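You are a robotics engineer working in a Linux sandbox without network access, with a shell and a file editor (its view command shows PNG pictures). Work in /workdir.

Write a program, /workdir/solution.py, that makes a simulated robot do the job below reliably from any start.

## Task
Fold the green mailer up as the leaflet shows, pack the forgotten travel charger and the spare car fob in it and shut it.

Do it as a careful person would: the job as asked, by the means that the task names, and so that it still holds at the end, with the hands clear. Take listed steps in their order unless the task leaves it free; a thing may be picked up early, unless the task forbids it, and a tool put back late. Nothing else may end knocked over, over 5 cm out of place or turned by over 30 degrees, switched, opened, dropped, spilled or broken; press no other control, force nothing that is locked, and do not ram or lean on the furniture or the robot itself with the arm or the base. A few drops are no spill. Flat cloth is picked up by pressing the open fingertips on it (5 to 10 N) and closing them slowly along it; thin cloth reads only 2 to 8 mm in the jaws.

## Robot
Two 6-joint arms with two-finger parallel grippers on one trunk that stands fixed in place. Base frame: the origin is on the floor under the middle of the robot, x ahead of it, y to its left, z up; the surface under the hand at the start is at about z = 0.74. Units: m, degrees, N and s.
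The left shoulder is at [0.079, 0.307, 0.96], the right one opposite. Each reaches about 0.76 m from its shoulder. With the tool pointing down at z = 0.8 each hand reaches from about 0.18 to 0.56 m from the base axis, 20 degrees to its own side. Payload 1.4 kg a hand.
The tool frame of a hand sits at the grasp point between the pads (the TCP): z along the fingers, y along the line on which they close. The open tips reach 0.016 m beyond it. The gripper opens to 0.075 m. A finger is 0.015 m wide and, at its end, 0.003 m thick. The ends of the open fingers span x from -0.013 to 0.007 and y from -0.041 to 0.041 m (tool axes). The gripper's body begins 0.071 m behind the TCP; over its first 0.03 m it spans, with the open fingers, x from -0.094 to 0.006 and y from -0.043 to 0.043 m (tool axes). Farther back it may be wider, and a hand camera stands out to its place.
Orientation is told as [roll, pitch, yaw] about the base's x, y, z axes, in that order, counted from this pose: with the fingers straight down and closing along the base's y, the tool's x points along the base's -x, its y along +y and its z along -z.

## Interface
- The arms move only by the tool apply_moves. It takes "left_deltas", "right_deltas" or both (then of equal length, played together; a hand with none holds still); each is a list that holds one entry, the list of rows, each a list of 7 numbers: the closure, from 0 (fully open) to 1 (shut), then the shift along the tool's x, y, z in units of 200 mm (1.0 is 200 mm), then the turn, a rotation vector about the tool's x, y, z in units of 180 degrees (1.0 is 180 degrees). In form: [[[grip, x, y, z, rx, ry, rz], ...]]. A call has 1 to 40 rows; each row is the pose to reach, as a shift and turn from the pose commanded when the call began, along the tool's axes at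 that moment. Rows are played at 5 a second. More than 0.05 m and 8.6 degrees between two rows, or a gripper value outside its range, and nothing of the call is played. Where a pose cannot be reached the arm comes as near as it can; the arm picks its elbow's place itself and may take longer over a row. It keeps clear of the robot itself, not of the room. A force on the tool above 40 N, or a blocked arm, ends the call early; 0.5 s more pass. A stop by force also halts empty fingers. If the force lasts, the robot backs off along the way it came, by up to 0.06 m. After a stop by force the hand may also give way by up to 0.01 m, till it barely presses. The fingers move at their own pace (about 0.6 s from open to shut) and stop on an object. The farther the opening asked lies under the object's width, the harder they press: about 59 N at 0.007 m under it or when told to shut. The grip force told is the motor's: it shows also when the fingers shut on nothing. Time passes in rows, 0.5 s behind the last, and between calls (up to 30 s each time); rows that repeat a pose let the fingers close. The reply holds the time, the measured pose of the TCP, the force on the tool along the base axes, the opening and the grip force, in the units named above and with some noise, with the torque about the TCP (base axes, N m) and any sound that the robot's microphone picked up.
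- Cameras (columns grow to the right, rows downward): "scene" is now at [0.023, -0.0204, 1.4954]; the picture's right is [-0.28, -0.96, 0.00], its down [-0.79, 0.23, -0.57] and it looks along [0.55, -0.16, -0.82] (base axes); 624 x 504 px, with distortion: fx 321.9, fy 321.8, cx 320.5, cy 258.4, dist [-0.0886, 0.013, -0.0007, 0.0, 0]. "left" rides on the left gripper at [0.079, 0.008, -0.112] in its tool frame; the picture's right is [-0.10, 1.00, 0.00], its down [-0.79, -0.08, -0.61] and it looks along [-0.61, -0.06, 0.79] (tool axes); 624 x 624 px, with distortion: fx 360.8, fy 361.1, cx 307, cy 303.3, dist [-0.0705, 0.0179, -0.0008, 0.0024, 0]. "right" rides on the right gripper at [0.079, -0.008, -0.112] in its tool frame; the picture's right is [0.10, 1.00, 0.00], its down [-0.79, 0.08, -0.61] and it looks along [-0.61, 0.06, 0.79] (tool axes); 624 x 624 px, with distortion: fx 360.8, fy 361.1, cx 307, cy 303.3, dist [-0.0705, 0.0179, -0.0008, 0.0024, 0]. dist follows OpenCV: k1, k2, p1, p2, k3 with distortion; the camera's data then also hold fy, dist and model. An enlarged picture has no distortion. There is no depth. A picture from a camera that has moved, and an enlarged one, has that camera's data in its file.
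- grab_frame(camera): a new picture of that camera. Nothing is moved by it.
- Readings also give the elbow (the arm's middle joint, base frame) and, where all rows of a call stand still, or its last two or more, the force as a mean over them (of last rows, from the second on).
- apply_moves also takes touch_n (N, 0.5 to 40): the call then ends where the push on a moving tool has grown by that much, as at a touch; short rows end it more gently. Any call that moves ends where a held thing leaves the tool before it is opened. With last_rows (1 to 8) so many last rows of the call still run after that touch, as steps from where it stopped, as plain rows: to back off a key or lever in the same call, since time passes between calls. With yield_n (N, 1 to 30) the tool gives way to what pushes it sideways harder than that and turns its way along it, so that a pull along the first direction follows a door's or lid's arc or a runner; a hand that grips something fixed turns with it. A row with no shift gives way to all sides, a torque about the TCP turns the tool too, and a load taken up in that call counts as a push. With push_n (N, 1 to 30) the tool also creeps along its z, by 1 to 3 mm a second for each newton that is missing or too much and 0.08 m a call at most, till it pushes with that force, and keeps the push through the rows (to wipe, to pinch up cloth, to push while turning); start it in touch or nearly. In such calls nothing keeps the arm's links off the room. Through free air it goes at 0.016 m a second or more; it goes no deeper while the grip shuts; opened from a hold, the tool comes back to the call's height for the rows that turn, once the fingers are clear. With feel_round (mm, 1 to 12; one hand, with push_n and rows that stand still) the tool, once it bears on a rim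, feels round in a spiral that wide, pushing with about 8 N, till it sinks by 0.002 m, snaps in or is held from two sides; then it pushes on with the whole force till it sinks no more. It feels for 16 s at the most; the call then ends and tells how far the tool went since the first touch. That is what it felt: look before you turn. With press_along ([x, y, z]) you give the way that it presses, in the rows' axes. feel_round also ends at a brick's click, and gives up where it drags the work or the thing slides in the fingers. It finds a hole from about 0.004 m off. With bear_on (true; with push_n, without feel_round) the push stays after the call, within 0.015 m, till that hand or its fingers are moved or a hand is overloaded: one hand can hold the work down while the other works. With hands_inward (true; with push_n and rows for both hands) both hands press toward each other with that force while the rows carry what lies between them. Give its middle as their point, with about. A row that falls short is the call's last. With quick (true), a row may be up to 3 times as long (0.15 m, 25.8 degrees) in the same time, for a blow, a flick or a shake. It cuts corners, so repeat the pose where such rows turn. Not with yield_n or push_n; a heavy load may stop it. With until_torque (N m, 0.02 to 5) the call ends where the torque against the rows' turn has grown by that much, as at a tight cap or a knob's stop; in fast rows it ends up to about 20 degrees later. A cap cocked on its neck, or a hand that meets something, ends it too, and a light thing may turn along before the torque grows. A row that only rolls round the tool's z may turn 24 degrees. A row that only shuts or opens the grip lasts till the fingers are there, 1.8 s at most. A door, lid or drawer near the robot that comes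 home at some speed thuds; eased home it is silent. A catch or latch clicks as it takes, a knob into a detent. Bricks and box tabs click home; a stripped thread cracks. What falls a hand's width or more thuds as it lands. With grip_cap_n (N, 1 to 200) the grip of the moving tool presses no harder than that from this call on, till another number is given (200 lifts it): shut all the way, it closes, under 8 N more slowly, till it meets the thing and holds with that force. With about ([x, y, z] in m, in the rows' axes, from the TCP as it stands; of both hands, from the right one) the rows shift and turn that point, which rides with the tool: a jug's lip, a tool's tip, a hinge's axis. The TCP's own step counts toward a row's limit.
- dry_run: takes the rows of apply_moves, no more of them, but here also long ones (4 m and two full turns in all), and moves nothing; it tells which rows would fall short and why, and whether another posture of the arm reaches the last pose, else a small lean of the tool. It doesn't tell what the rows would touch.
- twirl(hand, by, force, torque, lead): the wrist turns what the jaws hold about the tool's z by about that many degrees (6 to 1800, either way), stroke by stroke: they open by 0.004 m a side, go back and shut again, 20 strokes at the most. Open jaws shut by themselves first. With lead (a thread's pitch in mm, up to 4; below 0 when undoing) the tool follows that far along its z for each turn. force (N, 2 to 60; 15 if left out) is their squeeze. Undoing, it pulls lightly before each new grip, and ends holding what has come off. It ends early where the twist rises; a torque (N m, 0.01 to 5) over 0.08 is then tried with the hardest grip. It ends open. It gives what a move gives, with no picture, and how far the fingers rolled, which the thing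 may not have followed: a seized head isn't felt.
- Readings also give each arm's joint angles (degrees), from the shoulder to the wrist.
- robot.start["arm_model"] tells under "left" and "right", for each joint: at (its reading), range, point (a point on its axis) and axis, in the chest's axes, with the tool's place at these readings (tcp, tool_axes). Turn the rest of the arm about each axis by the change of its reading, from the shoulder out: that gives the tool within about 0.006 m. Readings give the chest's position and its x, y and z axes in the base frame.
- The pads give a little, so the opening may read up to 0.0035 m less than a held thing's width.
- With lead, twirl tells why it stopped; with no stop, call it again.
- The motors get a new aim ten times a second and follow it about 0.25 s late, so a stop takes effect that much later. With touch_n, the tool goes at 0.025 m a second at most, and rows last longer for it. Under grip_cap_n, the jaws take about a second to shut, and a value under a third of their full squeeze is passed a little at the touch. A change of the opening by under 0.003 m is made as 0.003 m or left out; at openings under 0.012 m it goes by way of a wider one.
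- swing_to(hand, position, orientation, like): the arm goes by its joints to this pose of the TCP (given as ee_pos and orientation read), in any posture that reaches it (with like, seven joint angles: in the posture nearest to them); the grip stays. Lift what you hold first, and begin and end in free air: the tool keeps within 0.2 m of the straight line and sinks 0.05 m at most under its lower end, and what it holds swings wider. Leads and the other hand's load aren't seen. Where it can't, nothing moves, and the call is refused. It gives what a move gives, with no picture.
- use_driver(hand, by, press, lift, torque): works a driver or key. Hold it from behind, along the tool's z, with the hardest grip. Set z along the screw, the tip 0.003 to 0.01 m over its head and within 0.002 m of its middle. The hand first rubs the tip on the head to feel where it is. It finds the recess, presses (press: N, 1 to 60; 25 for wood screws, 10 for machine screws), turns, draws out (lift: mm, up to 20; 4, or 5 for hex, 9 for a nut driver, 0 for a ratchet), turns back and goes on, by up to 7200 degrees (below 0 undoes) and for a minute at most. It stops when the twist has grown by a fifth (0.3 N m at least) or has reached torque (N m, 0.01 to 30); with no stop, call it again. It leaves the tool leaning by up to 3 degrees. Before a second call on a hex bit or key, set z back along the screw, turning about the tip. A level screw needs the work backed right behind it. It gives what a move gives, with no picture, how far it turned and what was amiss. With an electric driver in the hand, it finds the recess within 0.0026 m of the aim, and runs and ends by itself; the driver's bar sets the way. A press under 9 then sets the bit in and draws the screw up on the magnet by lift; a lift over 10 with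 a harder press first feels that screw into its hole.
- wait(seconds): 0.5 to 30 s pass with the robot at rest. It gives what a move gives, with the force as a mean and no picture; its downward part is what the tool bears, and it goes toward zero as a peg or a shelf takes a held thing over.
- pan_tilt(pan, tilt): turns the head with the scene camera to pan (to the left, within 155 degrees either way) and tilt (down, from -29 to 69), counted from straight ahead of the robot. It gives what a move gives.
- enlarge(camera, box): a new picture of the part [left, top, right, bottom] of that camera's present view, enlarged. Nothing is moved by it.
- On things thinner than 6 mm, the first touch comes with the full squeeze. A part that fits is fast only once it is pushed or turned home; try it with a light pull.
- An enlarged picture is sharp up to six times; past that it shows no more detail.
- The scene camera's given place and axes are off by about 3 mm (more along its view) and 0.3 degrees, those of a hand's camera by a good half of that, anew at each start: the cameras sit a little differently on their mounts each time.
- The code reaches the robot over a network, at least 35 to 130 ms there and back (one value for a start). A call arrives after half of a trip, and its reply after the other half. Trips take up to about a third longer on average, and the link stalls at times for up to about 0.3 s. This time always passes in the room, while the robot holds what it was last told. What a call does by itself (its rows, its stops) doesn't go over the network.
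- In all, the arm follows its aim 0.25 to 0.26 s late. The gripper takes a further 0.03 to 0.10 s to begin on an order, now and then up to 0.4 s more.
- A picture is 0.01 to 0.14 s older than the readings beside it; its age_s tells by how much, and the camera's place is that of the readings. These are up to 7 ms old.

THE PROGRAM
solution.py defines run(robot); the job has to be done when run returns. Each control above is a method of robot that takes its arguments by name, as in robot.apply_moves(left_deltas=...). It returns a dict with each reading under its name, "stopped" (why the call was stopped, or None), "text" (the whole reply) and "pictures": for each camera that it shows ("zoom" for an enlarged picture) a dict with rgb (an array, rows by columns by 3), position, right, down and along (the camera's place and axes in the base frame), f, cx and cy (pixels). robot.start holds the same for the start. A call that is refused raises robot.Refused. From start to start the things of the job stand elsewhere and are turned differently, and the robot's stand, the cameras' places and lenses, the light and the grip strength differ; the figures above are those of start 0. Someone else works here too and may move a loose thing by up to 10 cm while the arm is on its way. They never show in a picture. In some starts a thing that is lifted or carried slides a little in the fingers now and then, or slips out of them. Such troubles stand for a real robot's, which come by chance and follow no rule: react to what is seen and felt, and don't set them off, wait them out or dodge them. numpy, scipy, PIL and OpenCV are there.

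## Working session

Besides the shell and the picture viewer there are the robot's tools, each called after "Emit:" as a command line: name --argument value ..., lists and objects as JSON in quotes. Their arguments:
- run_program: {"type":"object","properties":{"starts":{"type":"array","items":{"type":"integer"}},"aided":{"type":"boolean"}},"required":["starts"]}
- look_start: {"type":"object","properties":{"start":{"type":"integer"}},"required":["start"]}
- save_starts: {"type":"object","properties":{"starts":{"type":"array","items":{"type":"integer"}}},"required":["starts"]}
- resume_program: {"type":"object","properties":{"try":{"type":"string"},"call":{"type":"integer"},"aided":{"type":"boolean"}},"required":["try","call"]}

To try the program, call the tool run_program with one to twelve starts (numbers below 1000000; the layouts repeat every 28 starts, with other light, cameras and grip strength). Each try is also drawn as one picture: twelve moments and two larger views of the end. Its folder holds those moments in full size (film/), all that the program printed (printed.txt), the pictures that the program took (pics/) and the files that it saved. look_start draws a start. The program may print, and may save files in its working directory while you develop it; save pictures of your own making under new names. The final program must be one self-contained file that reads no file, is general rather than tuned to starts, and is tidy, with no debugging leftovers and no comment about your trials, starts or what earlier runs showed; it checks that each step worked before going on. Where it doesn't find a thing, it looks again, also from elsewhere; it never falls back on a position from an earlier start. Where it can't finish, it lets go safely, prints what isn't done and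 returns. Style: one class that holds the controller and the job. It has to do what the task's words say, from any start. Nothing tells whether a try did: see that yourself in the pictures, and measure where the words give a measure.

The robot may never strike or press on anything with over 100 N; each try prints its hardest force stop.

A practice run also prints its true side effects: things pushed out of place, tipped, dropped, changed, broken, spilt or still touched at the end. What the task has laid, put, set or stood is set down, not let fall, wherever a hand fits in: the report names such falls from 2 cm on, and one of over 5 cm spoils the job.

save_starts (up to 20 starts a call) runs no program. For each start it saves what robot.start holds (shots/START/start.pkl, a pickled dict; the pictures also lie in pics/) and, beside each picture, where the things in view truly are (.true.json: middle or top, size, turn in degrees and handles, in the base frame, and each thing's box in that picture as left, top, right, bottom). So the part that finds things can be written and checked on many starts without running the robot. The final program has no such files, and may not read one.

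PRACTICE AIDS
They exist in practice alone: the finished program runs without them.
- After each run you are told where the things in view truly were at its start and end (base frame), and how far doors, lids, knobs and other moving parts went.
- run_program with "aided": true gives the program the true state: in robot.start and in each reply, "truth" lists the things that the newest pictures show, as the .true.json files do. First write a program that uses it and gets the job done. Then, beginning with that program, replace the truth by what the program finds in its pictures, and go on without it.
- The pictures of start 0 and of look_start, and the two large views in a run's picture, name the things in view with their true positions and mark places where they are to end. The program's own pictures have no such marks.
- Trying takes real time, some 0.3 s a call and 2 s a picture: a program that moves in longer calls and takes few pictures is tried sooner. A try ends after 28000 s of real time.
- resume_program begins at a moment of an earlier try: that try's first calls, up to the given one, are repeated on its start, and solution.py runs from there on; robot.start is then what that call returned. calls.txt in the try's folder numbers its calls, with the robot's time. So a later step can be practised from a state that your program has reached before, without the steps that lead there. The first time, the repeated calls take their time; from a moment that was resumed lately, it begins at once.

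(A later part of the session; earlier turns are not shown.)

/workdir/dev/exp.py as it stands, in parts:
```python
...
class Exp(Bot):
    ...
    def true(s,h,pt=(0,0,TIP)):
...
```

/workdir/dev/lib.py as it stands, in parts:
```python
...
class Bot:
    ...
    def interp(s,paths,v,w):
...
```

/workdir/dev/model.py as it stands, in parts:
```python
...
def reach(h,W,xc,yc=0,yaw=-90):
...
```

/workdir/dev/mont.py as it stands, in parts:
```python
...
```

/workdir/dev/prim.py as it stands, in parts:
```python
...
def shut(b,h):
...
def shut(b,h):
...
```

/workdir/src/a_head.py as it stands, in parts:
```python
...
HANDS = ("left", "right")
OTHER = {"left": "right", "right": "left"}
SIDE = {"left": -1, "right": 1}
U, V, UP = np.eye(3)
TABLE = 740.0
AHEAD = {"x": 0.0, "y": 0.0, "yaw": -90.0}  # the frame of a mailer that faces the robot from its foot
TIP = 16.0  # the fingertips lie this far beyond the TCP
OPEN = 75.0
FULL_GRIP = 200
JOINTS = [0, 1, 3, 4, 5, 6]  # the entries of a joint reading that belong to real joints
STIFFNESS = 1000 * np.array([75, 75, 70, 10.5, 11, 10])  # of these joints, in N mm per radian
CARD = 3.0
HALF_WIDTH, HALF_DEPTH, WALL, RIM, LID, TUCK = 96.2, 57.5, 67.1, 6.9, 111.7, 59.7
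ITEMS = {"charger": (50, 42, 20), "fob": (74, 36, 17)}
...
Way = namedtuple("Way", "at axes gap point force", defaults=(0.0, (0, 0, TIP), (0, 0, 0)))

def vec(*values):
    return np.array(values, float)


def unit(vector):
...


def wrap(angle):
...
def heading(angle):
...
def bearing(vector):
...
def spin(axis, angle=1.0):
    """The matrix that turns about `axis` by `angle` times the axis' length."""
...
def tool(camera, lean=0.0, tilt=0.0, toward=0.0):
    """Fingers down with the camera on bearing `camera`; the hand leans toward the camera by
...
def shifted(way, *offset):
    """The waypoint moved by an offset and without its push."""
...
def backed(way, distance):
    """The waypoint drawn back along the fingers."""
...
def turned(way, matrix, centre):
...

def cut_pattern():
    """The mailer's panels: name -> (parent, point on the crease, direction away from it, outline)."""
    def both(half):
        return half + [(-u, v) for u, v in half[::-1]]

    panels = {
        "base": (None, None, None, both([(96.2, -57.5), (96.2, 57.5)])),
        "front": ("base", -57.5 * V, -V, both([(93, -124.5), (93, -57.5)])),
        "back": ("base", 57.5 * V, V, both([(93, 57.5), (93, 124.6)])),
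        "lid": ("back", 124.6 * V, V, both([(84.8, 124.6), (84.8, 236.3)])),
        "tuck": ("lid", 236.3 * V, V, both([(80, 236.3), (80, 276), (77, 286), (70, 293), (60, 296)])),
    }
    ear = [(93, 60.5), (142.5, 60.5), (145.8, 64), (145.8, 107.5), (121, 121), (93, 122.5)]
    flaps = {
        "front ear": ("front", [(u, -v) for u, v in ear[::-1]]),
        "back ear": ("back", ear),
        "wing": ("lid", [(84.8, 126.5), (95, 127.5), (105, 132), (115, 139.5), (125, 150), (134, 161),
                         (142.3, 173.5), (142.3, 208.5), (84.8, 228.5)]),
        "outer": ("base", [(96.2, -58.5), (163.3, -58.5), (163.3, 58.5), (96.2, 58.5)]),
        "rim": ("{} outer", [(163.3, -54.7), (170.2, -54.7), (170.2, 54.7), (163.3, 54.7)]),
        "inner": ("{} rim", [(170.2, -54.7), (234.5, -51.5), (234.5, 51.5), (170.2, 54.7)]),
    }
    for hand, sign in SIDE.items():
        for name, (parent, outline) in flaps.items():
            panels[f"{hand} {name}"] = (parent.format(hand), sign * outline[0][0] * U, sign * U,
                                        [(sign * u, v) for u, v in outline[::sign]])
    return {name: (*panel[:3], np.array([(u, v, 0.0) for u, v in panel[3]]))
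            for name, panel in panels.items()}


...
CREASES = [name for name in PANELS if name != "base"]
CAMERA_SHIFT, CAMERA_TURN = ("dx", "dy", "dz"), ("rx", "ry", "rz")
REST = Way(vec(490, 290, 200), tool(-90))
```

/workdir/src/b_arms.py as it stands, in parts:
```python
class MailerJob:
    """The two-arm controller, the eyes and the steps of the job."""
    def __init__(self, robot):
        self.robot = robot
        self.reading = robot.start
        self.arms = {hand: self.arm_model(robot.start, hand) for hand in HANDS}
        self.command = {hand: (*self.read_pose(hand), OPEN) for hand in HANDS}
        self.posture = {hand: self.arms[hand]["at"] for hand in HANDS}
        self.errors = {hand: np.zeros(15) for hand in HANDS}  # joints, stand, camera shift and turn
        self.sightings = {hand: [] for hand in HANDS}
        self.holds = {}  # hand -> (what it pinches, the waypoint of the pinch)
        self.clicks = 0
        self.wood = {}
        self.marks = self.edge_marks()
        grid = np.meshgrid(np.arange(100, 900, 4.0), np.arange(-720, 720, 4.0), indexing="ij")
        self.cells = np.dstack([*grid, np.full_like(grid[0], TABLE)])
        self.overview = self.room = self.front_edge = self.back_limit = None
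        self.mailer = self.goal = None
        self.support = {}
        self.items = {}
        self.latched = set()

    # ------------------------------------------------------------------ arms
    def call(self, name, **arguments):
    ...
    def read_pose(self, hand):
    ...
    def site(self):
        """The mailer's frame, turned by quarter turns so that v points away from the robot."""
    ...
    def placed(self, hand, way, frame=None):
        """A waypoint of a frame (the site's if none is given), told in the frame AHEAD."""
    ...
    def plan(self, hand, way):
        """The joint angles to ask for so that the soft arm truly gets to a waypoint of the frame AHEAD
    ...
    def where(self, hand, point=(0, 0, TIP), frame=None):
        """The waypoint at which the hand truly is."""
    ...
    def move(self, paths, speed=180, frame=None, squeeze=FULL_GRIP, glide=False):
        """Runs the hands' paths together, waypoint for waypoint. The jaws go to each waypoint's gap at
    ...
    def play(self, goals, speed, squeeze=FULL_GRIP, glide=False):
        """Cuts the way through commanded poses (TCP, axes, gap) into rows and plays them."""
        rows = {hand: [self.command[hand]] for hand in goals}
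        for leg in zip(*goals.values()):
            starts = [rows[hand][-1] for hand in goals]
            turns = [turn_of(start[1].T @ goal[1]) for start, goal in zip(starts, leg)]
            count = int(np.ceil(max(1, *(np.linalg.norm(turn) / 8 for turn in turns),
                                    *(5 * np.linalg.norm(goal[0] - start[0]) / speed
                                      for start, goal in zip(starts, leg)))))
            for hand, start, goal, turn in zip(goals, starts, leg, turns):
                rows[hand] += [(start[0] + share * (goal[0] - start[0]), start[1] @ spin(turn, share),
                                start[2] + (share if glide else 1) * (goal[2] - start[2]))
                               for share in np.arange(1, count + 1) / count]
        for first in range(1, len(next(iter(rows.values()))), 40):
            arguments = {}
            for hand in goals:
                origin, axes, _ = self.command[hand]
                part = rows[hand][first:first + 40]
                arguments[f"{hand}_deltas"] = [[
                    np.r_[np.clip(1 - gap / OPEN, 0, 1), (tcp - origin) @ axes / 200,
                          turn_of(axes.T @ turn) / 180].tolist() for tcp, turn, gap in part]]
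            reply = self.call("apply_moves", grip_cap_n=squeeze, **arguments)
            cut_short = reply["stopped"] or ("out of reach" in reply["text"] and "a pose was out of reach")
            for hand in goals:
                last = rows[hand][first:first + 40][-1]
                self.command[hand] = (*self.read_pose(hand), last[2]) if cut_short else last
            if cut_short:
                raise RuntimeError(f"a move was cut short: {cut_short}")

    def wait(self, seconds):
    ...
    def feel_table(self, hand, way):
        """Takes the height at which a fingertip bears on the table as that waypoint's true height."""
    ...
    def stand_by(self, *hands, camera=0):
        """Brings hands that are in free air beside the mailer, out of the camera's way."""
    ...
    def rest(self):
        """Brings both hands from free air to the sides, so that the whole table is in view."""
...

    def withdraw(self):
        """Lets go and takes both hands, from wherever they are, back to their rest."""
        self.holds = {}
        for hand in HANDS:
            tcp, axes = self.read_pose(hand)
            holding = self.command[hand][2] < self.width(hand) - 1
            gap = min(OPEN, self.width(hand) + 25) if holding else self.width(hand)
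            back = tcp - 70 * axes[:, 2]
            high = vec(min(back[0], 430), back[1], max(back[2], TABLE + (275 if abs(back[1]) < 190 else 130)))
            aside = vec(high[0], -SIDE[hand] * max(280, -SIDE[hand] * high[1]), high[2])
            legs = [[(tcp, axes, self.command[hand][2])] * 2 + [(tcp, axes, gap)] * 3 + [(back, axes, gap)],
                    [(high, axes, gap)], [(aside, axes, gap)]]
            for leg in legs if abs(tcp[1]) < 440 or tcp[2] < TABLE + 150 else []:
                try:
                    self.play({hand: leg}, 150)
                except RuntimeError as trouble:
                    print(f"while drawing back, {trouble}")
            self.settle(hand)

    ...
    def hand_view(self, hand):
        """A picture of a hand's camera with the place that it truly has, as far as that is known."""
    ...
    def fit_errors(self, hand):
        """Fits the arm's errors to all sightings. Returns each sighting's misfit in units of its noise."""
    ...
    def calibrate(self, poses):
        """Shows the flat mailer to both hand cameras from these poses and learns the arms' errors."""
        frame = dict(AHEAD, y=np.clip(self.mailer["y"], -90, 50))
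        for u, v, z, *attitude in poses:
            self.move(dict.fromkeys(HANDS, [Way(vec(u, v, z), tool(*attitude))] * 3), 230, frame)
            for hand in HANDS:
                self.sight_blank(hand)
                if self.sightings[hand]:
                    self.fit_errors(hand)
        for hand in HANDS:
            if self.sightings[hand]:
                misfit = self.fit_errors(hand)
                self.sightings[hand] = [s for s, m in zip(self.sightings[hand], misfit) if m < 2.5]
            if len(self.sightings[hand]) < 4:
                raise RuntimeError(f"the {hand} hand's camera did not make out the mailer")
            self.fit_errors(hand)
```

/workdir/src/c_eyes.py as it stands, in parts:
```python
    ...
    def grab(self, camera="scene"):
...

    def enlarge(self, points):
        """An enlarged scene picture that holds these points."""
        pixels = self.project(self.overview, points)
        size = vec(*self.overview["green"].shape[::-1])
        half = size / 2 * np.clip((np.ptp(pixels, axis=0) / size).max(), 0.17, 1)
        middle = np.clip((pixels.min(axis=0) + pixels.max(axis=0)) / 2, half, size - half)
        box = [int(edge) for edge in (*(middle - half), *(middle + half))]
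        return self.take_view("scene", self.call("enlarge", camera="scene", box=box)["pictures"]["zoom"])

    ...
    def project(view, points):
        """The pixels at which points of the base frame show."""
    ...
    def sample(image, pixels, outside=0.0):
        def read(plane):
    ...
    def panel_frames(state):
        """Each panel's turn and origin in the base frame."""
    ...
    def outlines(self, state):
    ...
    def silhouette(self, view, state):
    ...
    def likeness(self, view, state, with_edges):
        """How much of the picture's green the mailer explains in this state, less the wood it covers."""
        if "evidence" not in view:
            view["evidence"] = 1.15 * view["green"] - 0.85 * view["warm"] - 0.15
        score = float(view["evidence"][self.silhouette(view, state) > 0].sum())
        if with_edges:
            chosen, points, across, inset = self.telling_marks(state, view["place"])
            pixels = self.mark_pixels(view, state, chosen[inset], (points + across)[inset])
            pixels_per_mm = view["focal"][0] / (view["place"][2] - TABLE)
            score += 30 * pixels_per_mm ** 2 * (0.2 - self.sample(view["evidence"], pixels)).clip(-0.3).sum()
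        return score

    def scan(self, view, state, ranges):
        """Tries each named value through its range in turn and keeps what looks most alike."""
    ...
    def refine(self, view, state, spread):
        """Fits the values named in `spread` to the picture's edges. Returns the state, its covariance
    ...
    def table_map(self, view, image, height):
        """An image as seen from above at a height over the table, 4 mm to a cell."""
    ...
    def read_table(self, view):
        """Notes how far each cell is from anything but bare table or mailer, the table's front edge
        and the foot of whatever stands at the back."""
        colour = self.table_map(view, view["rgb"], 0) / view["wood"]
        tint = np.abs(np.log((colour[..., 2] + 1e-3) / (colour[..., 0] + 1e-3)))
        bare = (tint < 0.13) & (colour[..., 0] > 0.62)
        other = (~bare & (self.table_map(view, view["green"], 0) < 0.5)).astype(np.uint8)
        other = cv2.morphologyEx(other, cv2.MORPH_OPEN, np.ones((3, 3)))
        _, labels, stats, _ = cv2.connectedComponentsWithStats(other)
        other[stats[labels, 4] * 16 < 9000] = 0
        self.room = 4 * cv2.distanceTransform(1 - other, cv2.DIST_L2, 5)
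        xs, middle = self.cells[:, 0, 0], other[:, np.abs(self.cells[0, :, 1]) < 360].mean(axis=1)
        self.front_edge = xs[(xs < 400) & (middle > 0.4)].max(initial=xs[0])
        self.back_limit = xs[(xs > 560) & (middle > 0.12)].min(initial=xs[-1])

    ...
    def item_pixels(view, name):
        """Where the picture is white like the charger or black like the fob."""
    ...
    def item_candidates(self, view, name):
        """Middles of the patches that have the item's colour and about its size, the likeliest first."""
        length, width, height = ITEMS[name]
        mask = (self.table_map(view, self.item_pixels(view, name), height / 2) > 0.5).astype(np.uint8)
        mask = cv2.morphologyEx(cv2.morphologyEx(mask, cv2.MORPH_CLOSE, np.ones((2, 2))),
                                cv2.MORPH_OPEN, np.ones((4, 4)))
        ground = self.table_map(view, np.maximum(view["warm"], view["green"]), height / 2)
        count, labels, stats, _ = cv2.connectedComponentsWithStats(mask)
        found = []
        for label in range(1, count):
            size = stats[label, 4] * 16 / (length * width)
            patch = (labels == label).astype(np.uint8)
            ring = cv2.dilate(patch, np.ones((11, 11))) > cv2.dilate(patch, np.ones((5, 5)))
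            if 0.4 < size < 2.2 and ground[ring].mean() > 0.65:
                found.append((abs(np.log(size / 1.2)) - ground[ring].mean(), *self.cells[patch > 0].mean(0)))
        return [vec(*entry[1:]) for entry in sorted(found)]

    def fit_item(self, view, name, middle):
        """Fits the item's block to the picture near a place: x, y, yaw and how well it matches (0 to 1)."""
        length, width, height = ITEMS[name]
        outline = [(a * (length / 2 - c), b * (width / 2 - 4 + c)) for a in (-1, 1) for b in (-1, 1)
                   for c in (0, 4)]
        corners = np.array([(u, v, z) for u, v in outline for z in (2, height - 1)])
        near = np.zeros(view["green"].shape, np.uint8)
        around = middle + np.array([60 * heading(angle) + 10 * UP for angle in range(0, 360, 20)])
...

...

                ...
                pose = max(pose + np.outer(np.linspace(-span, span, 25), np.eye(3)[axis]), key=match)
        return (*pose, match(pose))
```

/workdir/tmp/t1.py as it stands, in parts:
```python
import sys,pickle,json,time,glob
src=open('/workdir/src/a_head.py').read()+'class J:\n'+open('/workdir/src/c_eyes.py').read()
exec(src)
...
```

View /workdir/runs/048_start26/film.png

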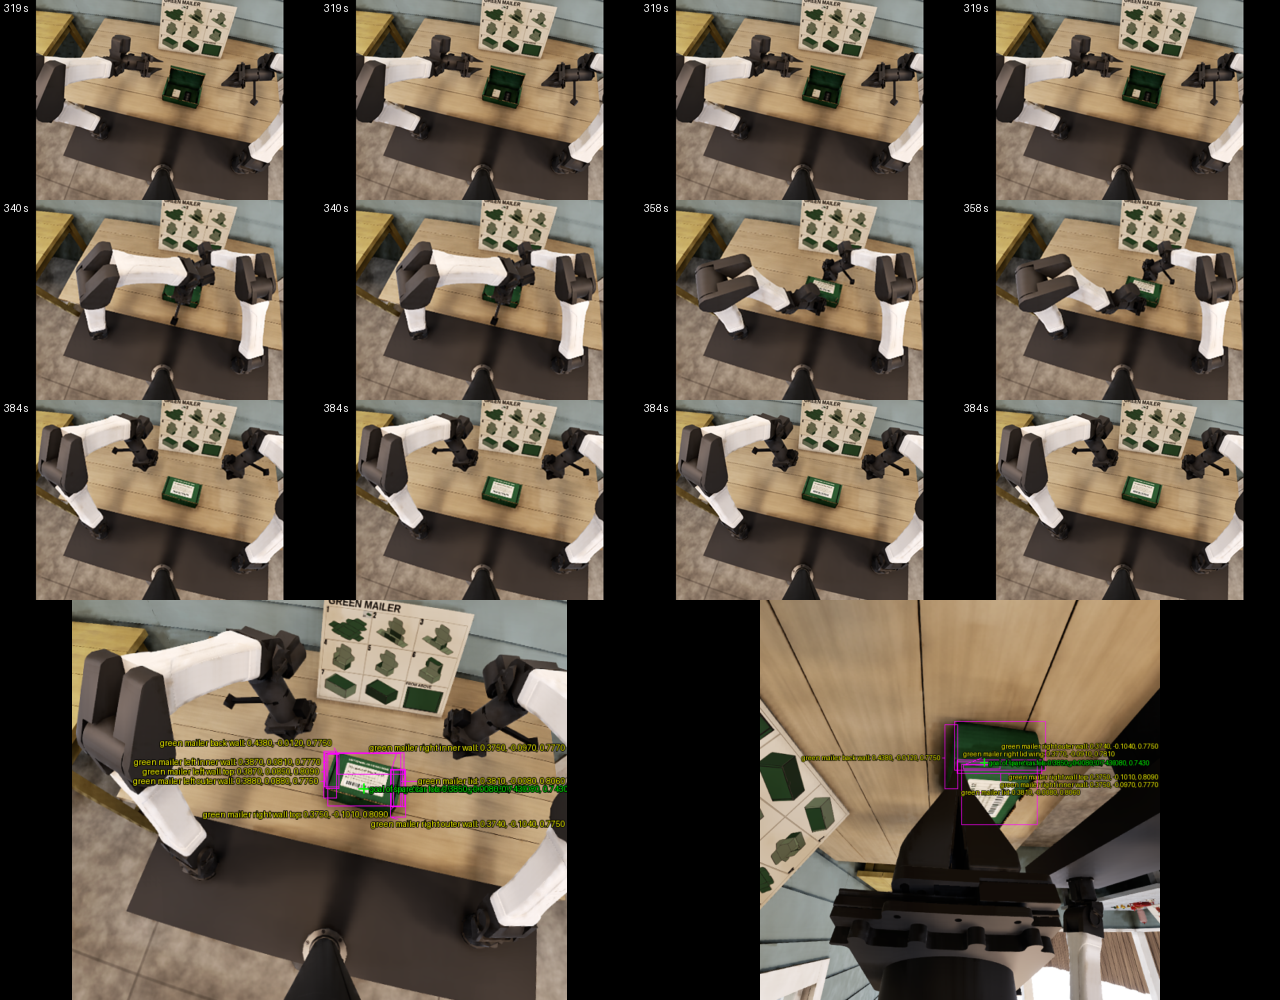

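```bash
cd /workdir; ls tmp/*.py; cat tmp/t3.py; cat tmp/t2.py | head -60; python3 - <<'E'
import json
for k in range(28):
    T=json.load(open(f'/workdir/shots/{k}/pics/000_scene.true.json'))['things']
    o=[]
    for t in T:
        if t['name']=='green mailer' or not t['name'].startswith('green'): o.append(f"{t['name'][:14]} {[round(1000*x) for x in t['centre'][:2]] if 'centre' in t else ''} {t.get('yaw')}")
    print(k,' | '.join(o))
E
```

```text
tmp/c1.py
tmp/d1.py
tmp/geo.py
tmp/mont.py
tmp/r1.py
tmp/t1.py
tmp/t2.py
tmp/t3.py
tmp/t4.py
tmp/t5.py
tmp/t6.py
tmp/t7.py
tmp/w1.py
tmp/w2.py
tmp/w3.py
tmp/w4.py
tmp/w5.py
tmp/w6.py
tmp/w7.py
tmp/w8.py
from t1 import *
ims=[]
for k in range(28):
    st=pickle.load(open(f'/workdir/shots/{k}/start.pkl','rb')); T={t['name'].split()[-1]:t for t in json.load(open(f'/workdir/shots/{k}/pics/000_scene.true.json'))['things']}
    j=mk(); p=st['pictures']['scene']; v=j.take_view('scene',p); j.read_table(v); o=f'{k} edge {j.front_edge} back {j.back_limit}'
    for n in ITEMS:
        c=j.item_candidates(v,n); o+=f' | {n} {len(c)}'
        if c and n in T:
            q=dict(p,rgb=cv2.resize(p['rgb'],None,fx=3,fy=3,interpolation=cv2.INTER_CUBIC),f=p['f']*3,fy=p['fy']*3,cx=p['cx']*3+1,cy=p['cy']*3+1); x,y=j.project(v,c[0])*3; x=int(max(0,x-150)); y=int(max(0,y-150)); q.update(rgb=q['rgb'][y:y+300,x:x+300],cx=q['cx']-x,cy=q['cy']-y)
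            r=j.fit_item(j.take_view('scene',q),n,c[0]); o+=f" {vec(*r[:2])-1000*vec(*T[n]['centre'][:2])} {(r[2]-T[n]['yaw']+90)%180-90:.0f} {r[3]:.2f}"
    print(o)
    im=j.table_map(v,v['rgb'],0)[...,::-1].clip(0,255).astype('u1'); im[j.room==0]//=3; im[int((j.front_edge-100)/4)]=(0,0,255); im[int((j.back_limit-100)/4)]=(255,0,0); ims.append(im[::-1,::-1])
cv2.imwrite('/workdir/tmp/a.png',np.vstack([np.hstack(ims[i:i+4]) for i in range(0,28,4)]))
from t1 import *
NM={'F':'front','B':'back','L':'lid','T':'tuck'}
for S,h in(('L','left'),('R','right')): NM.update({S+'FE':h+' front ear',S+'BE':h+' back ear',S+'W':h+' wing',S+'O':h+' outer',S+'T':h+' rim',S+'I':h+' inner'})
def draw(j,v,s):
    im=(v['rgb'][...,::-1]-4).clip(0,255).astype('u1').copy(); ch,p,a,ins=j.telling_marks(s,j.adjusted(v,s)['place'])
    for x,i in zip(j.mark_pixels(v,s,ch,p),ins): cv2.circle(im,tuple(int(t) for t in x.round()),1,(255,0,255) if i else (255,255,0),-1)
    return im
if __name__=='__main__':
  rng=np.random.default_rng(0); ims=[]
  for r in ('029','033','034','037','038','041','044','048'):
    L=pickle.load(open(glob.glob(f'/workdir/runs/{r}_*/log.pkl')[0],'rb')); j=mk(); j.take_view('scene',L[0]['r']['pictures']['scene'])
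    for l in L:
        if l['name']!='enlarge' or 'ang' not in l: continue
        v=j.take_view('scene',l['r']['pictures']['zoom']); tr=dict.fromkeys(CREASES,0.); tr.update({NM[k]:a for k,a in l['ang'].items()}); tr.update(x=l['box'][0]*1000,y=l['box'][1]*1000+6,yaw=np.degrees(l['box'][2]))
        for rep in range(2):
            s={k:a+rng.normal()*(5 if k in 'xy' else 1.5 if k=='yaw' else 3 if abs(a)>3 else 1) for k,a in tr.items()}; t=time.time()
            s,C,sup=j.refine(v,s,dict(x=10,y=10,yaw=3,**{k:8 if abs(tr[k])>3 else 2 for k in CREASES})); sd=dict(zip(['x','y','yaw']+CREASES,np.sqrt(np.diag(C))))
            print(r,l['n'],'%.2fs'%(time.time()-t),' '.join(f"{k}{s[k]-tr[k]:+.1f}" for k in('x','y','yaw')),' '.join(f"{a}{tr[k]:.0f}{s[k]-tr[k]:+.0f}({sd[k]:.0f})" for a,k in NM.items() if abs(tr[k])>3 or abs(s[k]-tr[k])>2.5))
        ims.append(draw(j,v,s)[:500])
  ims+=[ims[0]*0]*(-len(ims)%3); cv2.imwrite('/workdir/tmp/a.png',cv2.resize(np.vstack([np.hstack(ims[i:i+3]) for i in range(0,len(ims),3)]),None,fx=.8,fy=.8,interpolation=cv2.INTER_AREA))
0 green mailer [416, -114] -106.0 | forgotten trav [556, 120] 128.0
1 green mailer [464, -56] -115.0 | forgotten trav [629, 214] 74.0 | spare car fob [567, -364] -41.0
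2 green mailer [442, -286] 2.0 | forgotten trav [364, 239] -120.0 | spare car fob [404, -559] 173.0
3 green mailer [445, -28] -143.0 | forgotten trav [351, 211] -21.0 | spare car fob [343, -315] -114.0
4 green mailer [380, -23] -94.0 | forgotten trav [517, 191] -83.0 | spare car fob [415, -405] -149.0
5 green mailer [430, -80] -148.0 | forgotten trav [490, 214] -128.0 | spare car fob [420, -434] -151.0
6 green mailer [350, -47] -65.0 | forgotten trav [349, 271] -80.0 | spare car fob [490, -380] 46.0
7 green mailer [368, -37] -80.0 | forgotten trav [396, 297] 69.0 | spare car fob [586, -313] 134.0
8 green mailer [495, 31] -128.0 | forgotten trav [497, 375] 22.0 | spare car fob [503, -245] 43.0
9 green mailer [447, 78] -161.0 | forgotten trav [361, 289] -93.0 | spare car fob [422, -286] -141.0
10 green mailer [489, 17] 27.0 | forgotten trav [493, 335] 0.0 | spare car fob [575, -195] -44.0
11 green mailer [439, -160] -8.0 | forgotten trav [406, 252] 158.0 | spare car fob [465, -537] -128.0
12 green mailer [409, -7] -144.0 | forgotten trav [509, 227] -105.0 | spare car fob [370, -562] 93.0
13 green mailer [448, 16] -12.0 | forgotten trav [268, 414] -12.0 | spare car fob [528, -344] -66.0
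14 green mailer [467, -71] -103.0 | forgotten trav [533, 368] 134.0 | spare car fob [590, -334] -120.0
15 green mailer [517, -187] 80.0 | forgotten trav [419, 148] -178.0 | spare car fob [560, -540] 75.0
16 green mailer [386, -129] -84.0 | forgotten trav [536, 246] 26.0 | spare car fob [486, -430] -79.0
17 green mailer [456, -157] -103.0 | forgotten trav [638, 25] 28.0 | spare car fob [550, -478] 73.0
18 green mailer [409, 51] -76.0 | forgotten trav [367, 365] -59.0 | spare car fob [568, -320] 73.0
19 green mailer [415, 56] -68.0 | forgotten trav [576, 324] -160.0 | spare car fob [543, -279] -150.0
20 green mailer [491, -108] -115.0 | forgotten trav [435, 179] -70.0 | spare car fob [652, -384] -28.0
21 green mailer [380, -139] -124.0 | forgotten trav [421, 260] 148.0 | spare car fob [568, -428] 42.0
22 green mailer [488, -28] -128.0 | forgotten trav [447, 319] -61.0 | spare car fob [514, -342] -69.0
23 green mailer [440, -71] -104.0 | forgotten trav [546, 236] -45.0 | spare car fob [506, -339] -145.0
24 green mailer [464, -147] -64.0 | forgotten trav [503, 228] 48.0 | spare car fob [680, -392] -72.0
25 green mailer [382, -28] -100.0 | forgotten trav [438, 339] -173.0 | spare car fob [584, -323] -15.0
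26 green mailer [391, 58] -167.0 | forgotten trav [384, 519] 21.0 | spare car fob [504, -335] 76.0
27 green mailer [369, -17] -59.0 | forgotten trav [370, 347] 166.0 | spare car fob [570, -353] -112.0
```

```bash
cd /workdir; python3 - <<'E'
import re
s=open('src/a_head.py').read()
s=s.replace('''def cut_pattern():''','''def along_chain(direction, hinge, lengths, angles, distance):
    """The point at a distance along the outer face of panels that are folded up one after the other
    from a hinge of the base, and the inward normal there."""
    point, slope = hinge * direction + CARD / 2 * UP, 0.0
    for length, angle in zip((*lengths, np.inf), angles):
        slope += np.radians(angle)
        point = point + min(distance, length) * (np.cos(slope) * direction + np.sin(slope) * UP)
        distance -= length
        if distance <= 0:
            break
    inward = np.cos(slope) * UP - np.sin(slope) * direction
    return point - CARD / 2 * inward, inward


def on_lid(way, back, lid, tuck=0.0):
    """A waypoint given for an upright back wall, lid and tuck flap, moved along with their creases."""
    for angle, height in ((tuck, WALL + LID), (lid, WALL), (back - 90, 0)):
        way = turned(way, spin(U, angle), (0, HALF_DEPTH, CARD / 2 + height))
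    return way


def cut_pattern():''')
s=s.replace('''REST = Way(vec(490, 290, 200), tool(-90))
''','''LABEL = np.array([(-58, 145, 0), (58, 145, 0), (58, 219, 0), (-58, 219, 0)]) - CARD / 2 * UP  # outside the lid

SHOULDER = vec(307, 79, 0)
REST = Way(vec(490, 290, 200), tool(-90))
LID_CORNER = Way(vec(58, HALF_DEPTH, 164), tool(0, 45))
DOUBLE_WALL = Way(vec(93, 8, 22), tool(-90, 35))
''')
open('src/a_head.py','w').write(s)
E
cat > src/d_track.py <<'E'
    # ------------------------------------------------------------------ keeping track

    def glances(self):
        """Yields the usual view of the table, and then views with the head and the hands elsewhere."""
        yield self.grab()
        for pan, way in ((0, REST._replace(at=vec(300, 290, 290))), (30, REST), (-30, REST)):
            self.move(dict.fromkeys(HANDS, [way]), 230, AHEAD)
            self.call("pan_tilt", pan=pan, tilt=HEAD_TILT)
            view = self.grab()
            try:
                yield view
            finally:
                self.call("pan_tilt", pan=0, tilt=HEAD_TILT)

    def survey(self):
        """Finds the flat mailer and the free room on the table, and chooses where to fold."""
        self.rest()
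        self.call("pan_tilt", pan=0, tilt=HEAD_TILT)
        self.mailer = next(filter(None, map(self.find_blank, self.glances())), None)
        if self.mailer is None:
            raise RuntimeError("no flat green mailer is to be seen")
        self.overview = self.grab()
        self.look()
        self.read_table(self.overview)
        self.lid_hand = "right" if abs(wrap(self.mailer["yaw"])) > 90 else "left"
        self.goal = {"x": np.clip(self.front_edge + 80, 385, 420), "y": 40 * SIDE[self.lid_hand],
                     "yaw": -90 - 90 * SIDE[self.lid_hand]}

    def relocate(self):
        """Searches the whole picture for a mailer that may have moved far."""
        view = self.grab()
        for span in (130, 40):
            self.mailer = self.scan(view, self.mailer, {
                key: (self.mailer[key] - span * scale, self.mailer[key] + span * scale)
                for key, scale in (("x", 1), ("y", 1), ("yaw", 0.35))})

    def look(self, ranges=None):
        """Brings the mailer's state up to date. `ranges` names the creases that have been worked on."""
        ranges = ranges or {}
        for again in (False, True):
            if again:
                self.relocate()
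            corners = np.vstack(self.outlines(self.mailer))
            view = self.enlarge(np.vstack([corners + (35, 35, 20), corners - (35, 35, 0)]))
            loose = [name for name in CREASES if name not in self.fixed]
            state = {**self.mailer, **{name: 0.0 for name in loose if abs(self.mailer[name]) < 5}}
            spread = {"x": 10, "y": 10, "yaw": 3}
            spread.update({name: 2.5 if state[name] == 0 else 6 for name in loose})
            spread.update(dict.fromkeys(ranges, 8))
            state = self.scan(view, state, ranges)
            state = self.refine(view, state, spread)[0]
            state = self.scan(view, state, ranges)
            state, _, support = self.refine(view, state, spread)
            wood_share = view["warm"][self.silhouette(view, state) > 0].mean()
            if wood_share < 0.08 and sum(support.values()) > 25:
                self.mailer = state
                return
        raise RuntimeError("the mailer does not look as it should")

    def off_goal(self):
        return (np.hypot(self.goal["x"] - self.mailer["x"], self.goal["y"] - self.mailer["y"]),
                abs(wrap(self.goal["yaw"] - self.mailer["yaw"])))

    def find_item(self, name):
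        """Looks for an item on the table: its place as a frame with u along its length."""
        self.rest()
        for view in self.glances():
            fits = [self.fit_item(self.enlarge(middle + 70 * np.array([U, V, -U, -V]), view), name, middle)
                    for middle in self.item_candidates(view, name)[:3]]
            frame, match = max(fits, key=lambda fit: fit[1], default=(None, 0))
            if match > 0.6:
                return frame
        raise RuntimeError(f"the {name} is not to be seen")

    # ------------------------------------------------------------------ handling the items

    def clearance(self):
        """How far each cell of the table is from where the mailer and the hands still have to go."""
        xs, ys = self.cells[..., 0] - self.goal["x"], np.abs(self.cells[..., 1])
        needed = np.hypot(xs, ys) < 130
        if len(self.latched) < 2:
            needed = (np.hypot(xs, (ys - 20).clip(0)) < 245) | ((np.abs(xs - 30) < 80) & (ys < 410))
        needed = needed.astype(np.uint8)
        way = vec(*(self.goal[key] - self.mailer[key] for key in "xy"), wrap(self.goal["yaw"] - self.mailer["yaw"]))
        for share in np.linspace(0, 1, 9):
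            state = {**self.mailer, **{key: self.mailer[key] + share * part
                                       for key, part in zip(("x", "y", "yaw"), way)}}
            for outline in self.outlines(state):
                cv2.fillPoly(needed, [((outline - self.cells[0, 0])[:, 1::-1] / 4).astype(np.int32)], 1)
        return 4 * cv2.distanceTransform(1 - needed, cv2.DIST_L2, 5)

    def grasp(self, hand, frame, lean=30, skew=0):
        """The waypoint in the frame AHEAD at which a hand takes an item by its long sides, or None."""
        options = []
        for camera in (skew, skew + 180):
            way = self.placed(hand, Way(7 * UP, tool(camera, lean), OPEN), frame)
            lens = way.at + way.axes @ (79, 0, -128)
            if lens[1] > 185 and min(self.plan(hand, w)[1] for w in (way, backed(way, 100))) > 4:
                options.append((np.linalg.norm(lens - SHOULDER), way))
        return min(options, key=lambda option: option[0], default=(0, None))[1]

    def take(self, hand, name, frame, lean=30, skew=0):
        """Aims at an item with the hand's camera and grips it. Returns the waypoint of the grip."""
        way = self.grasp(hand, frame, lean, skew)
        for _ in range(3):
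            self.move({hand: [backed(way, 100)] * 3}, 230, AHEAD)
            view = self.hand_view(hand)
            expected = vec(frame["x"], frame["y"], TABLE)
            near = [middle for middle in self.item_candidates(view, name)
                    if np.linalg.norm(middle - expected) < 140]
            frame, match = max((self.fit_item(view, name, middle) for middle in [expected] + near[:1]),
                               key=lambda fit: fit[1])
            hovered, way = way, self.grasp(hand, frame, lean, skew)
            if match < 0.55 or way is None:
                raise RuntimeError(f"the {name} is no longer where it can be taken")
            if np.linalg.norm(way.at - hovered.at) < 25:
                break
        self.move({hand: [backed(way, 40), backed(way, 20), way]}, 90, AHEAD)
        way = way._replace(gap=0)
        self.move({hand: [way]}, frame=AHEAD, squeeze=ITEM_GRIP)
        if abs(self.width(hand) - ITEMS[name][1]) > 5:
            raise RuntimeError(f"the jaws did not shut on the {name}'s sides")
        self.loads[hand] = way
        return way

    def set_down(self, hand, way, frame):
        """Lowers the held item till it bears on what is under it, and lets go."""
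        self.move({hand: [way._replace(force=-2 * UP)] * 2}, 60, frame, ITEM_GRIP)
        way = way._replace(gap=self.width(hand) + 11)
        self.move({hand: [way] * 3 + [shifted(way, 0, -5, 105)]}, 130, frame, ITEM_GRIP)
        del self.loads[hand]

    def park(self, name, frame):
        """Carries an item low over the table to the nearest spot that is out of the way and easy to reach."""
        hands = sorted(HANDS, key=lambda hand: SIDE[hand] * (frame["y"] + 60))
        choices = ((hand, lean, skew) for hand in hands for skew in (0, -15, 15, -30, 30, -45, 45)
                   for lean in (30, 45, 10) if self.grasp(hand, frame, lean, skew))
        hand, lean, skew = next(choices, (None, 0, 0))
        if hand is None:
            raise RuntimeError(f"the {name} is out of reach")
        spots = self.cells[::3, ::3][(np.minimum(self.clearance() - 62, self.room - 55) > 0)[::3, ::3]]
        outward = spots[:, :2] - (SHOULDER[1], -SIDE[hand] * SHOULDER[0])
        distance = np.linalg.norm(outward, axis=1)
        cost = np.hypot(spots[:, 0] - frame["x"], spots[:, 1] - frame["y"]) + np.abs(distance - 400).clip(70)
        cost[(distance > 540) | (distance < 300) | (SIDE[hand] * spots[:, 1] > -150)] = np.inf
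        places = ({"x": spots[k, 0], "y": spots[k, 1], "yaw": bearing(outward[k])}
                  for k in np.argsort(cost)[:60] if np.isfinite(cost[k]))
        place = next((place for place in places if self.grasp(hand, place) and self.grasp(hand, place, lean)), None)
        if place is None:
            raise RuntimeError(f"there is no free spot for the {name}")
        source, target = self.take(hand, name, frame, lean, skew), self.grasp(hand, place, lean)._replace(gap=0)
        self.move({hand: [shifted(source, 0, 0, 16), shifted(target, 0, 0, 16)]}, 150, AHEAD, ITEM_GRIP)
        self.set_down(hand, target, AHEAD)

    def make_handy(self, name):
        """Sees to it that an item lies out of the way and easy to take. Returns the hand for it and its frame."""
        for _ in range(3):
            frame = self.find_item(name)
            hand = "left" if frame["y"] > 0 else "right"
            cell = (vec(frame["y"], frame["x"]) - self.cells[0, 0, 1::-1]) / 4
            if self.sample(self.clearance(), cell[None], 99)[0] > 45 and self.grasp(hand, frame):
                return hand, frame
            self.park(name, frame)
        raise RuntimeError(f"the {name} does not stay out of the way")

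    def pack(self, name):
        """Sets an item on the box's floor, the charger to the left and the fob to the right."""
        self.look()
        if self.is_packed(name):
            return
        hand, frame = self.make_handy(name)
        source = self.take(hand, name, frame)
        place = Way(vec(31 * SIDE[hand] * (1 if name == "fob" else -1), 4, 10), tool(-90, 30))
        beside = self.placed(hand, place._replace(at=vec(160, -6, 25)))
        self.move({hand: [shifted(source, 0, 0, 16), beside]}, 170, AHEAD, ITEM_GRIP)
        self.look()
        self.move({hand: [place._replace(at=vec(160, -6, 96)), shifted(place, 0, -10, 86), shifted(place, 0, 0, 25)]},
                  150, squeeze=ITEM_GRIP)
        self.set_down(hand, place, None)
        self.stand_by(hand)
        self.look()
        if not self.is_packed(name):
            raise RuntimeError(f"the {name} is not to be seen in the box")

    def is_packed(self, name):
        """Whether the item shows on the box's floor."""
        axes, origin = self.panel_frames(self.mailer)["base"]
        floor = np.array([(u, v, 15) for u in range(-78, 79, 3) for v in range(-22, 50, 3)]) @ axes.T + origin
        view = self.enlarge(floor)
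        seen = 9 * self.sample(self.item_pixels(view, name), self.project(view, floor)).sum()
        return seen > 0.35 * ITEMS[name][0] * ITEMS[name][1]

E
cat > src/e_fold.py <<'E'
    # ------------------------------------------------------------------ the flat mailer

    def drag(self):
        """One stroke of two pressing fingertips that takes the flat mailer toward its goal."""
        mailer, turn = self.mailer, wrap(self.goal["yaw"] - self.mailer["yaw"])
        forward_reach = max(np.vstack(self.outlines(dict(mailer, x=0, yaw=yaw)))[:, 0].max()
                            for yaw in mailer["yaw"] + np.linspace(0, np.clip(turn, -45, 45), 5))
        start = vec(mailer["x"], mailer["y"], 0) + 10 * heading(mailer["yaw"] + 90)
        end = vec(min(self.goal["x"], self.back_limit - 15 - forward_reach), self.goal["y"], 0)
        shift = end + 10 * heading(self.goal["yaw"] + 90) - start
        gain = min(1.35, 60 / (abs(turn) + 1e-6), 120 / np.linalg.norm(shift))
        frames = [dict(zip("xy", start + share * gain * shift), yaw=(share - 0.5) * gain * turn - 90)
                  for share in np.linspace(0, 1, 5)]
        strokes = {}
        for hand in HANDS:
            points = [self.placed(hand, Way(vec(95, 0, CARD), np.eye(3)), frame).at for frame in frames]
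            for tilt, toward in ((20, 0), *((tilt, bearing(SHOULDER - points[2])) for tilt in (20, 33, 46))):
                strokes[hand] = [Way(point, tool(-90, 0, tilt, toward), force=3.5 * unit(point - last) - 7 * UP)
                                 for point, last in zip(points, points[:1] + points)]
                if min(self.plan(hand, way)[1] for way in strokes[hand] + [shifted(strokes[hand][0], 0, 0, 50)]) > 6:
                    break
        self.move({hand: [shifted(stroke[0], 0, 0, 50)] for hand, stroke in strokes.items()}, 230, AHEAD)
        self.move({hand: [shifted(stroke[0], 0, 0, 9), *stroke, stroke[-1]._replace(force=-3.5 * UP),
                          shifted(stroke[-1], 0, 0, 20)] for hand, stroke in strokes.items()}, 65, AHEAD)
        self.move({hand: [shifted(stroke[-1], 80, 0, 80)] for hand, stroke in strokes.items()}, 230, AHEAD)
        moved = gain / 1.35
        self.mailer = dict(mailer, x=mailer["x"] + moved * shift[0], y=mailer["y"] + moved * shift[1],
                           yaw=mailer["yaw"] + moved * turn)
        self.relocate()

    def pry(self, hand, edge, roll):
        """Kinks up a flat flap that ends at u = edge: one finger pins the card behind the crease, the
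        other grips the edge, and the hand rolls."""
        def edge_finger(u, z, force=(0, 0, 0), tilt=10):
            return Way(vec(u, 0, z), tool(-90, 0, tilt), OPEN, (0, -OPEN / 2, TIP), force)

        def pinning_finger(tilt, gap, width, force):
            return Way(vec(edge - 76.5, 0, CARD), tool(-90, 0, tilt), gap, (0, width / 2 + 1.5, TIP), force)

        landing = edge_finger(edge + 8, 0, -2 * UP)
        self.move({hand: [edge_finger(edge + 8, 30)]}, 230)
        self.move({hand: [edge_finger(edge + 8, 6), landing]}, 60)
        self.feel_table(hand, landing)
        self.move({hand: [edge_finger(edge + 8, 0, -0.8 * UP), edge_finger(edge - 1, 0, -0.8 * UP - U)]}, 50)
        edge = self.where(hand, landing.point).at[0]
        press = -27 * UP - 1.2 * U
        self.move({hand: [edge_finger(edge, 0, -1.5 * UP - 1.2 * U, 4.2), pinning_finger(4.2, OPEN, OPEN, press)]}, 80)
        self.move({hand: [pinning_finger(4.2, 0, OPEN, press)]}, squeeze=8)
        gripped = width = self.width(hand)
        if gripped > 55:
            edge += 74 - gripped
            self.move({hand: [pinning_finger(-roll * 74 / gripped, 0, gripped - 2, -27 * UP)]}, 60, squeeze=8)
            width = self.width(hand)
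        tilt = -13 if gripped > 55 else 4
        self.move({hand: [pinning_finger(tilt - 1, 0, width, -27 * UP), pinning_finger(tilt, OPEN, width, -13 * UP),
                          shifted(pinning_finger(tilt, OPEN, OPEN, 0), 4, 0, 20)]}, 60, squeeze=8)
        self.stand_by(hand, camera=-90)

    def wedge(self, hand, edge, v=0):
        """Slides the shut fingers under a kinked-up flap that ends at u = edge."""
        landing = Way(vec(edge + 14, v, 2.5), tool(-90, 0, 55), force=-1.5 * UP)
        self.move({hand: [shifted(landing, 0, 0, 45)]}, 230)
        self.move({hand: [shifted(landing, 0, 0, 7.5), landing]}, 60)
        self.feel_table(hand, landing)
        self.move({hand: [shifted(landing, 0, 0, 2.5), shifted(landing, -29, 0, 2.5)]}, 60)

    def pin_base(self, hand, way, force):
        self.move({hand: [shifted(way, 0, 0, 40)]}, 200)
        self.move({hand: [shifted(way, 0, 0, 9), way, way._replace(force=-force * UP)]}, 80)

    @staticmethod
    def behind_wall(angles, distance, tilt, force=0.0, v=0):
        """Shut fingers that push on a wall of the mailer that lies sideways, or on the lid beyond it."""
        at, inward = along_chain(U, HALF_DEPTH, (WALL, LID), angles, distance)
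        return Way(at + v * V, tool(-90, 0, tilt), force=force * inward)

    def overbend_wall(self, hand, tilts, distance, v=0):
        """Pushes a wall far past upright and keeps it there, so that it springs back to about upright."""
        def pushes(angles, effort):
            return [self.behind_wall([angle], distance, np.interp(angle, list(tilts), list(tilts.values())),
                                     effort * np.interp(angle, (15, 50, 70, 147), (0.3, 1.5, 2.5, 5.7)), v)
                    for angle in angles]

        self.move({hand: pushes(tilts, 1)}, 80)
        self.wait(9)
        self.move({hand: pushes((125, 100, 75, 55), 0)}, 100)

    def raise_back_wall(self):
        """Lifts the lid till the fingers fit behind the back wall, and folds that."""
        hand, holder = self.lid_hand, OTHER[self.lid_hand]
        pin = Way(vec(30, 0, CARD), tool(-90, 0, 53))

        def free(u, z, tilt):
            return Way(vec(u, 0, z), tool(-90, 0, tilt))

        self.pin_base(holder, pin, 15)
        if self.mailer["back"] < 28:
            self.wedge(hand, HALF_DEPTH + WALL + LID + TUCK)
            self.move({hand: [self.behind_wall((3, 3, 14), 222, 62, 0.3), self.behind_wall((10, 9, 15), 212, 72, 0.4),
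                              free(222, 74, 80), free(190, 78, 80)]}, 100)
            self.move({hand: [self.behind_wall((40, 20), 156, 78, 0.6), self.behind_wall((60, 25), 162, 74, 0.8),
                              self.behind_wall((80, 30), 168, 70, 1)] }, 120)
            approach = [self.behind_wall((55, 20), 160, 72), self.behind_wall((32, 6), 150, 78)]
        else:
            approach = [free(310, 60, 70)]
        self.move({hand: approach + [free(150, 50, 77), free(108, 19, 71)]}, 120)
        self.overbend_wall(hand, {35: 72, 50: 74, 70: 70, 90: 60, 110: 54, 125: 49, 147: 45}, 52)
        self.move({hand: [free(170, 60, 65), free(240, 90, 55)],
                   holder: [shifted(pin, 0, 0, 27), shifted(pin, 30, 0, 60)]}, 200)
        self.stand_by(camera=-90)

    @staticmethod
    def over_lid():
        """The way by which the hand on the lid's side gets over the standing lid to the base."""
        return [Way(vec(200, -20, 210), tool(-90, 20, 25)), Way(vec(170, -30, 268), tool(-90, 35, 10)),
                Way(vec(10, -30, 268), tool(-90, 35)), Way(vec(10, -20, 150), tool(-90, 40))]

    def raise_front_wall(self):
        hand, holder = OTHER[self.lid_hand], self.lid_hand
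        pin = Way(vec(15, -20, 7), tool(-90, 40))
        self.move({holder: self.over_lid()}, 230)
        self.pin_base(holder, pin, 13)
        self.wedge(hand, HALF_DEPTH + WALL, -25)
        self.overbend_wall(hand, {15: 58, 30: 62, 50: 62, 70: 60, 90: 56, 110: 54, 125: 52, 147: 50}, 54, -25)
        self.move({hand: [Way(vec(160, -20, 80), tool(-90, 0, 45))], holder: [shifted(pin, -5, 0, 35)]}, 150)
        self.move({holder: self.over_lid()[::-1]}, 230)
        self.stand_by(camera=-90)

    def turn_round(self):
        """Takes the mailer by its front wall and turns it to face the robot."""
        hand, start = self.lid_hand, self.mailer
        pinch = Way(vec(30, -HALF_DEPTH - 42 / np.tan(np.radians(start["front"])), 42), tool(0, 35), 52)
        if abs(wrap(start["yaw"] + 90)) > 45:
            self.move({hand: self.over_lid()[:3]}, 230)
        self.move({hand: [shifted(pinch, 0, 0, 110), pinch]}, 150, start)
        pinch = pinch._replace(at=vec(30, -HALF_DEPTH, 43), gap=0)
        self.pinch(hand, pinch, start)
        frames = [{"x": start["x"] + share * (self.goal["x"] - start["x"]), "y": (1 - share) * start["y"],
                   "yaw": start["yaw"] + share * wrap(-90 - start["yaw"])} for share in np.linspace(0, 1, 7)]
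        self.move({hand: [self.placed(hand, shifted(pinch, 0, 0, 1), frame) for frame in frames]}, 75, AHEAD)
        self.mailer = {**start, **frames[-1]}
        self.let_go(hand, 45, 75)

    # ------------------------------------------------------------------ holding the mailer

    def pinch(self, hand, way, frame=None):
        self.move({hand: [way._replace(gap=0)] * 4}, frame=frame)
        if not 0.8 < self.width(hand) < 14:
            raise RuntimeError(f"the {hand} hand missed its hold on the mailer")

    def let_go(self, hand, gap, distance, upward=True):
        """Takes the load off a hand that pinches the mailer, opens it and draws it back."""
        here = self.where(hand)._replace(gap=0)
        opened = here._replace(gap=gap)
        self.move({hand: [here, here, opened, opened, opened,
                          shifted(opened, 0, 0, distance) if upward else backed(opened, distance)]}, 170)
        self.holds.pop(hand, None)
        self.stand_by(hand)

    def hold_lid(self, hand, slope):
        """Pinches the lid's top corner, sets it at a slope and presses the mailer down by it."""
        if hand not in self.holds:
            corner = on_lid(LID_CORNER, self.mailer["back"], self.mailer["lid"])._replace(gap=62)
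            self.move({hand: [shifted(backed(corner, 85), 60, 0, 10), backed(corner, 85), corner]}, 200)
            self.pinch(hand, corner)
            held = on_lid(LID_CORNER, slope - 1, 1)
            self.move({hand: [held, held._replace(force=-6 * UP)]}, 70)
            self.holds[hand] = self.where(hand)._replace(force=-6 * UP), self.site()
        if OTHER[hand] in self.holds:
            self.let_go(OTHER[hand], 50, 90, upward=False)
        self.look()

    def hold_double_wall(self, hand):
        if hand not in self.holds:
            wall = DOUBLE_WALL._replace(gap=34)
            self.move({hand: [shifted(wall, 60, -20, 110), shifted(wall, 0, 0, 75), wall]}, 170)
            self.pinch(hand, wall)
            self.holds[hand] = self.where(hand)._replace(force=-3 * UP), self.site()
            self.move({hand: [self.holds[hand][0]]})
        if OTHER[hand] in self.holds:
            self.let_go(OTHER[hand], 50, 90, upward=False)
        self.look()

    # ------------------------------------------------------------------ ears and side walls

    def overbend_flap(self, hand, hinge, facing, reach, top, effort):
        """Pushes an upright flap round its crease to the angle `top` and keeps it there. `facing` is 1
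        for a flap at the back and -1 for one at the front."""
        def push(angle, force=0.0, distance=0.0):
            outward = heading(facing * (90 - angle))
            at = hinge + (reach + angle / 14) * heading(-facing * angle) + (5.5 + distance) * outward
            axes = tool(-90, 0.4 * max(angle - 70, 0), 60) if facing > 0 else tool(0, 47)
            return Way(at, axes, force=-force * outward)

        ready = push(0, distance=14)
        approach = ((75, 0, 35), (30, 0, 8)) if facing > 0 else ((60, 0, 75), (10, 0, 60))
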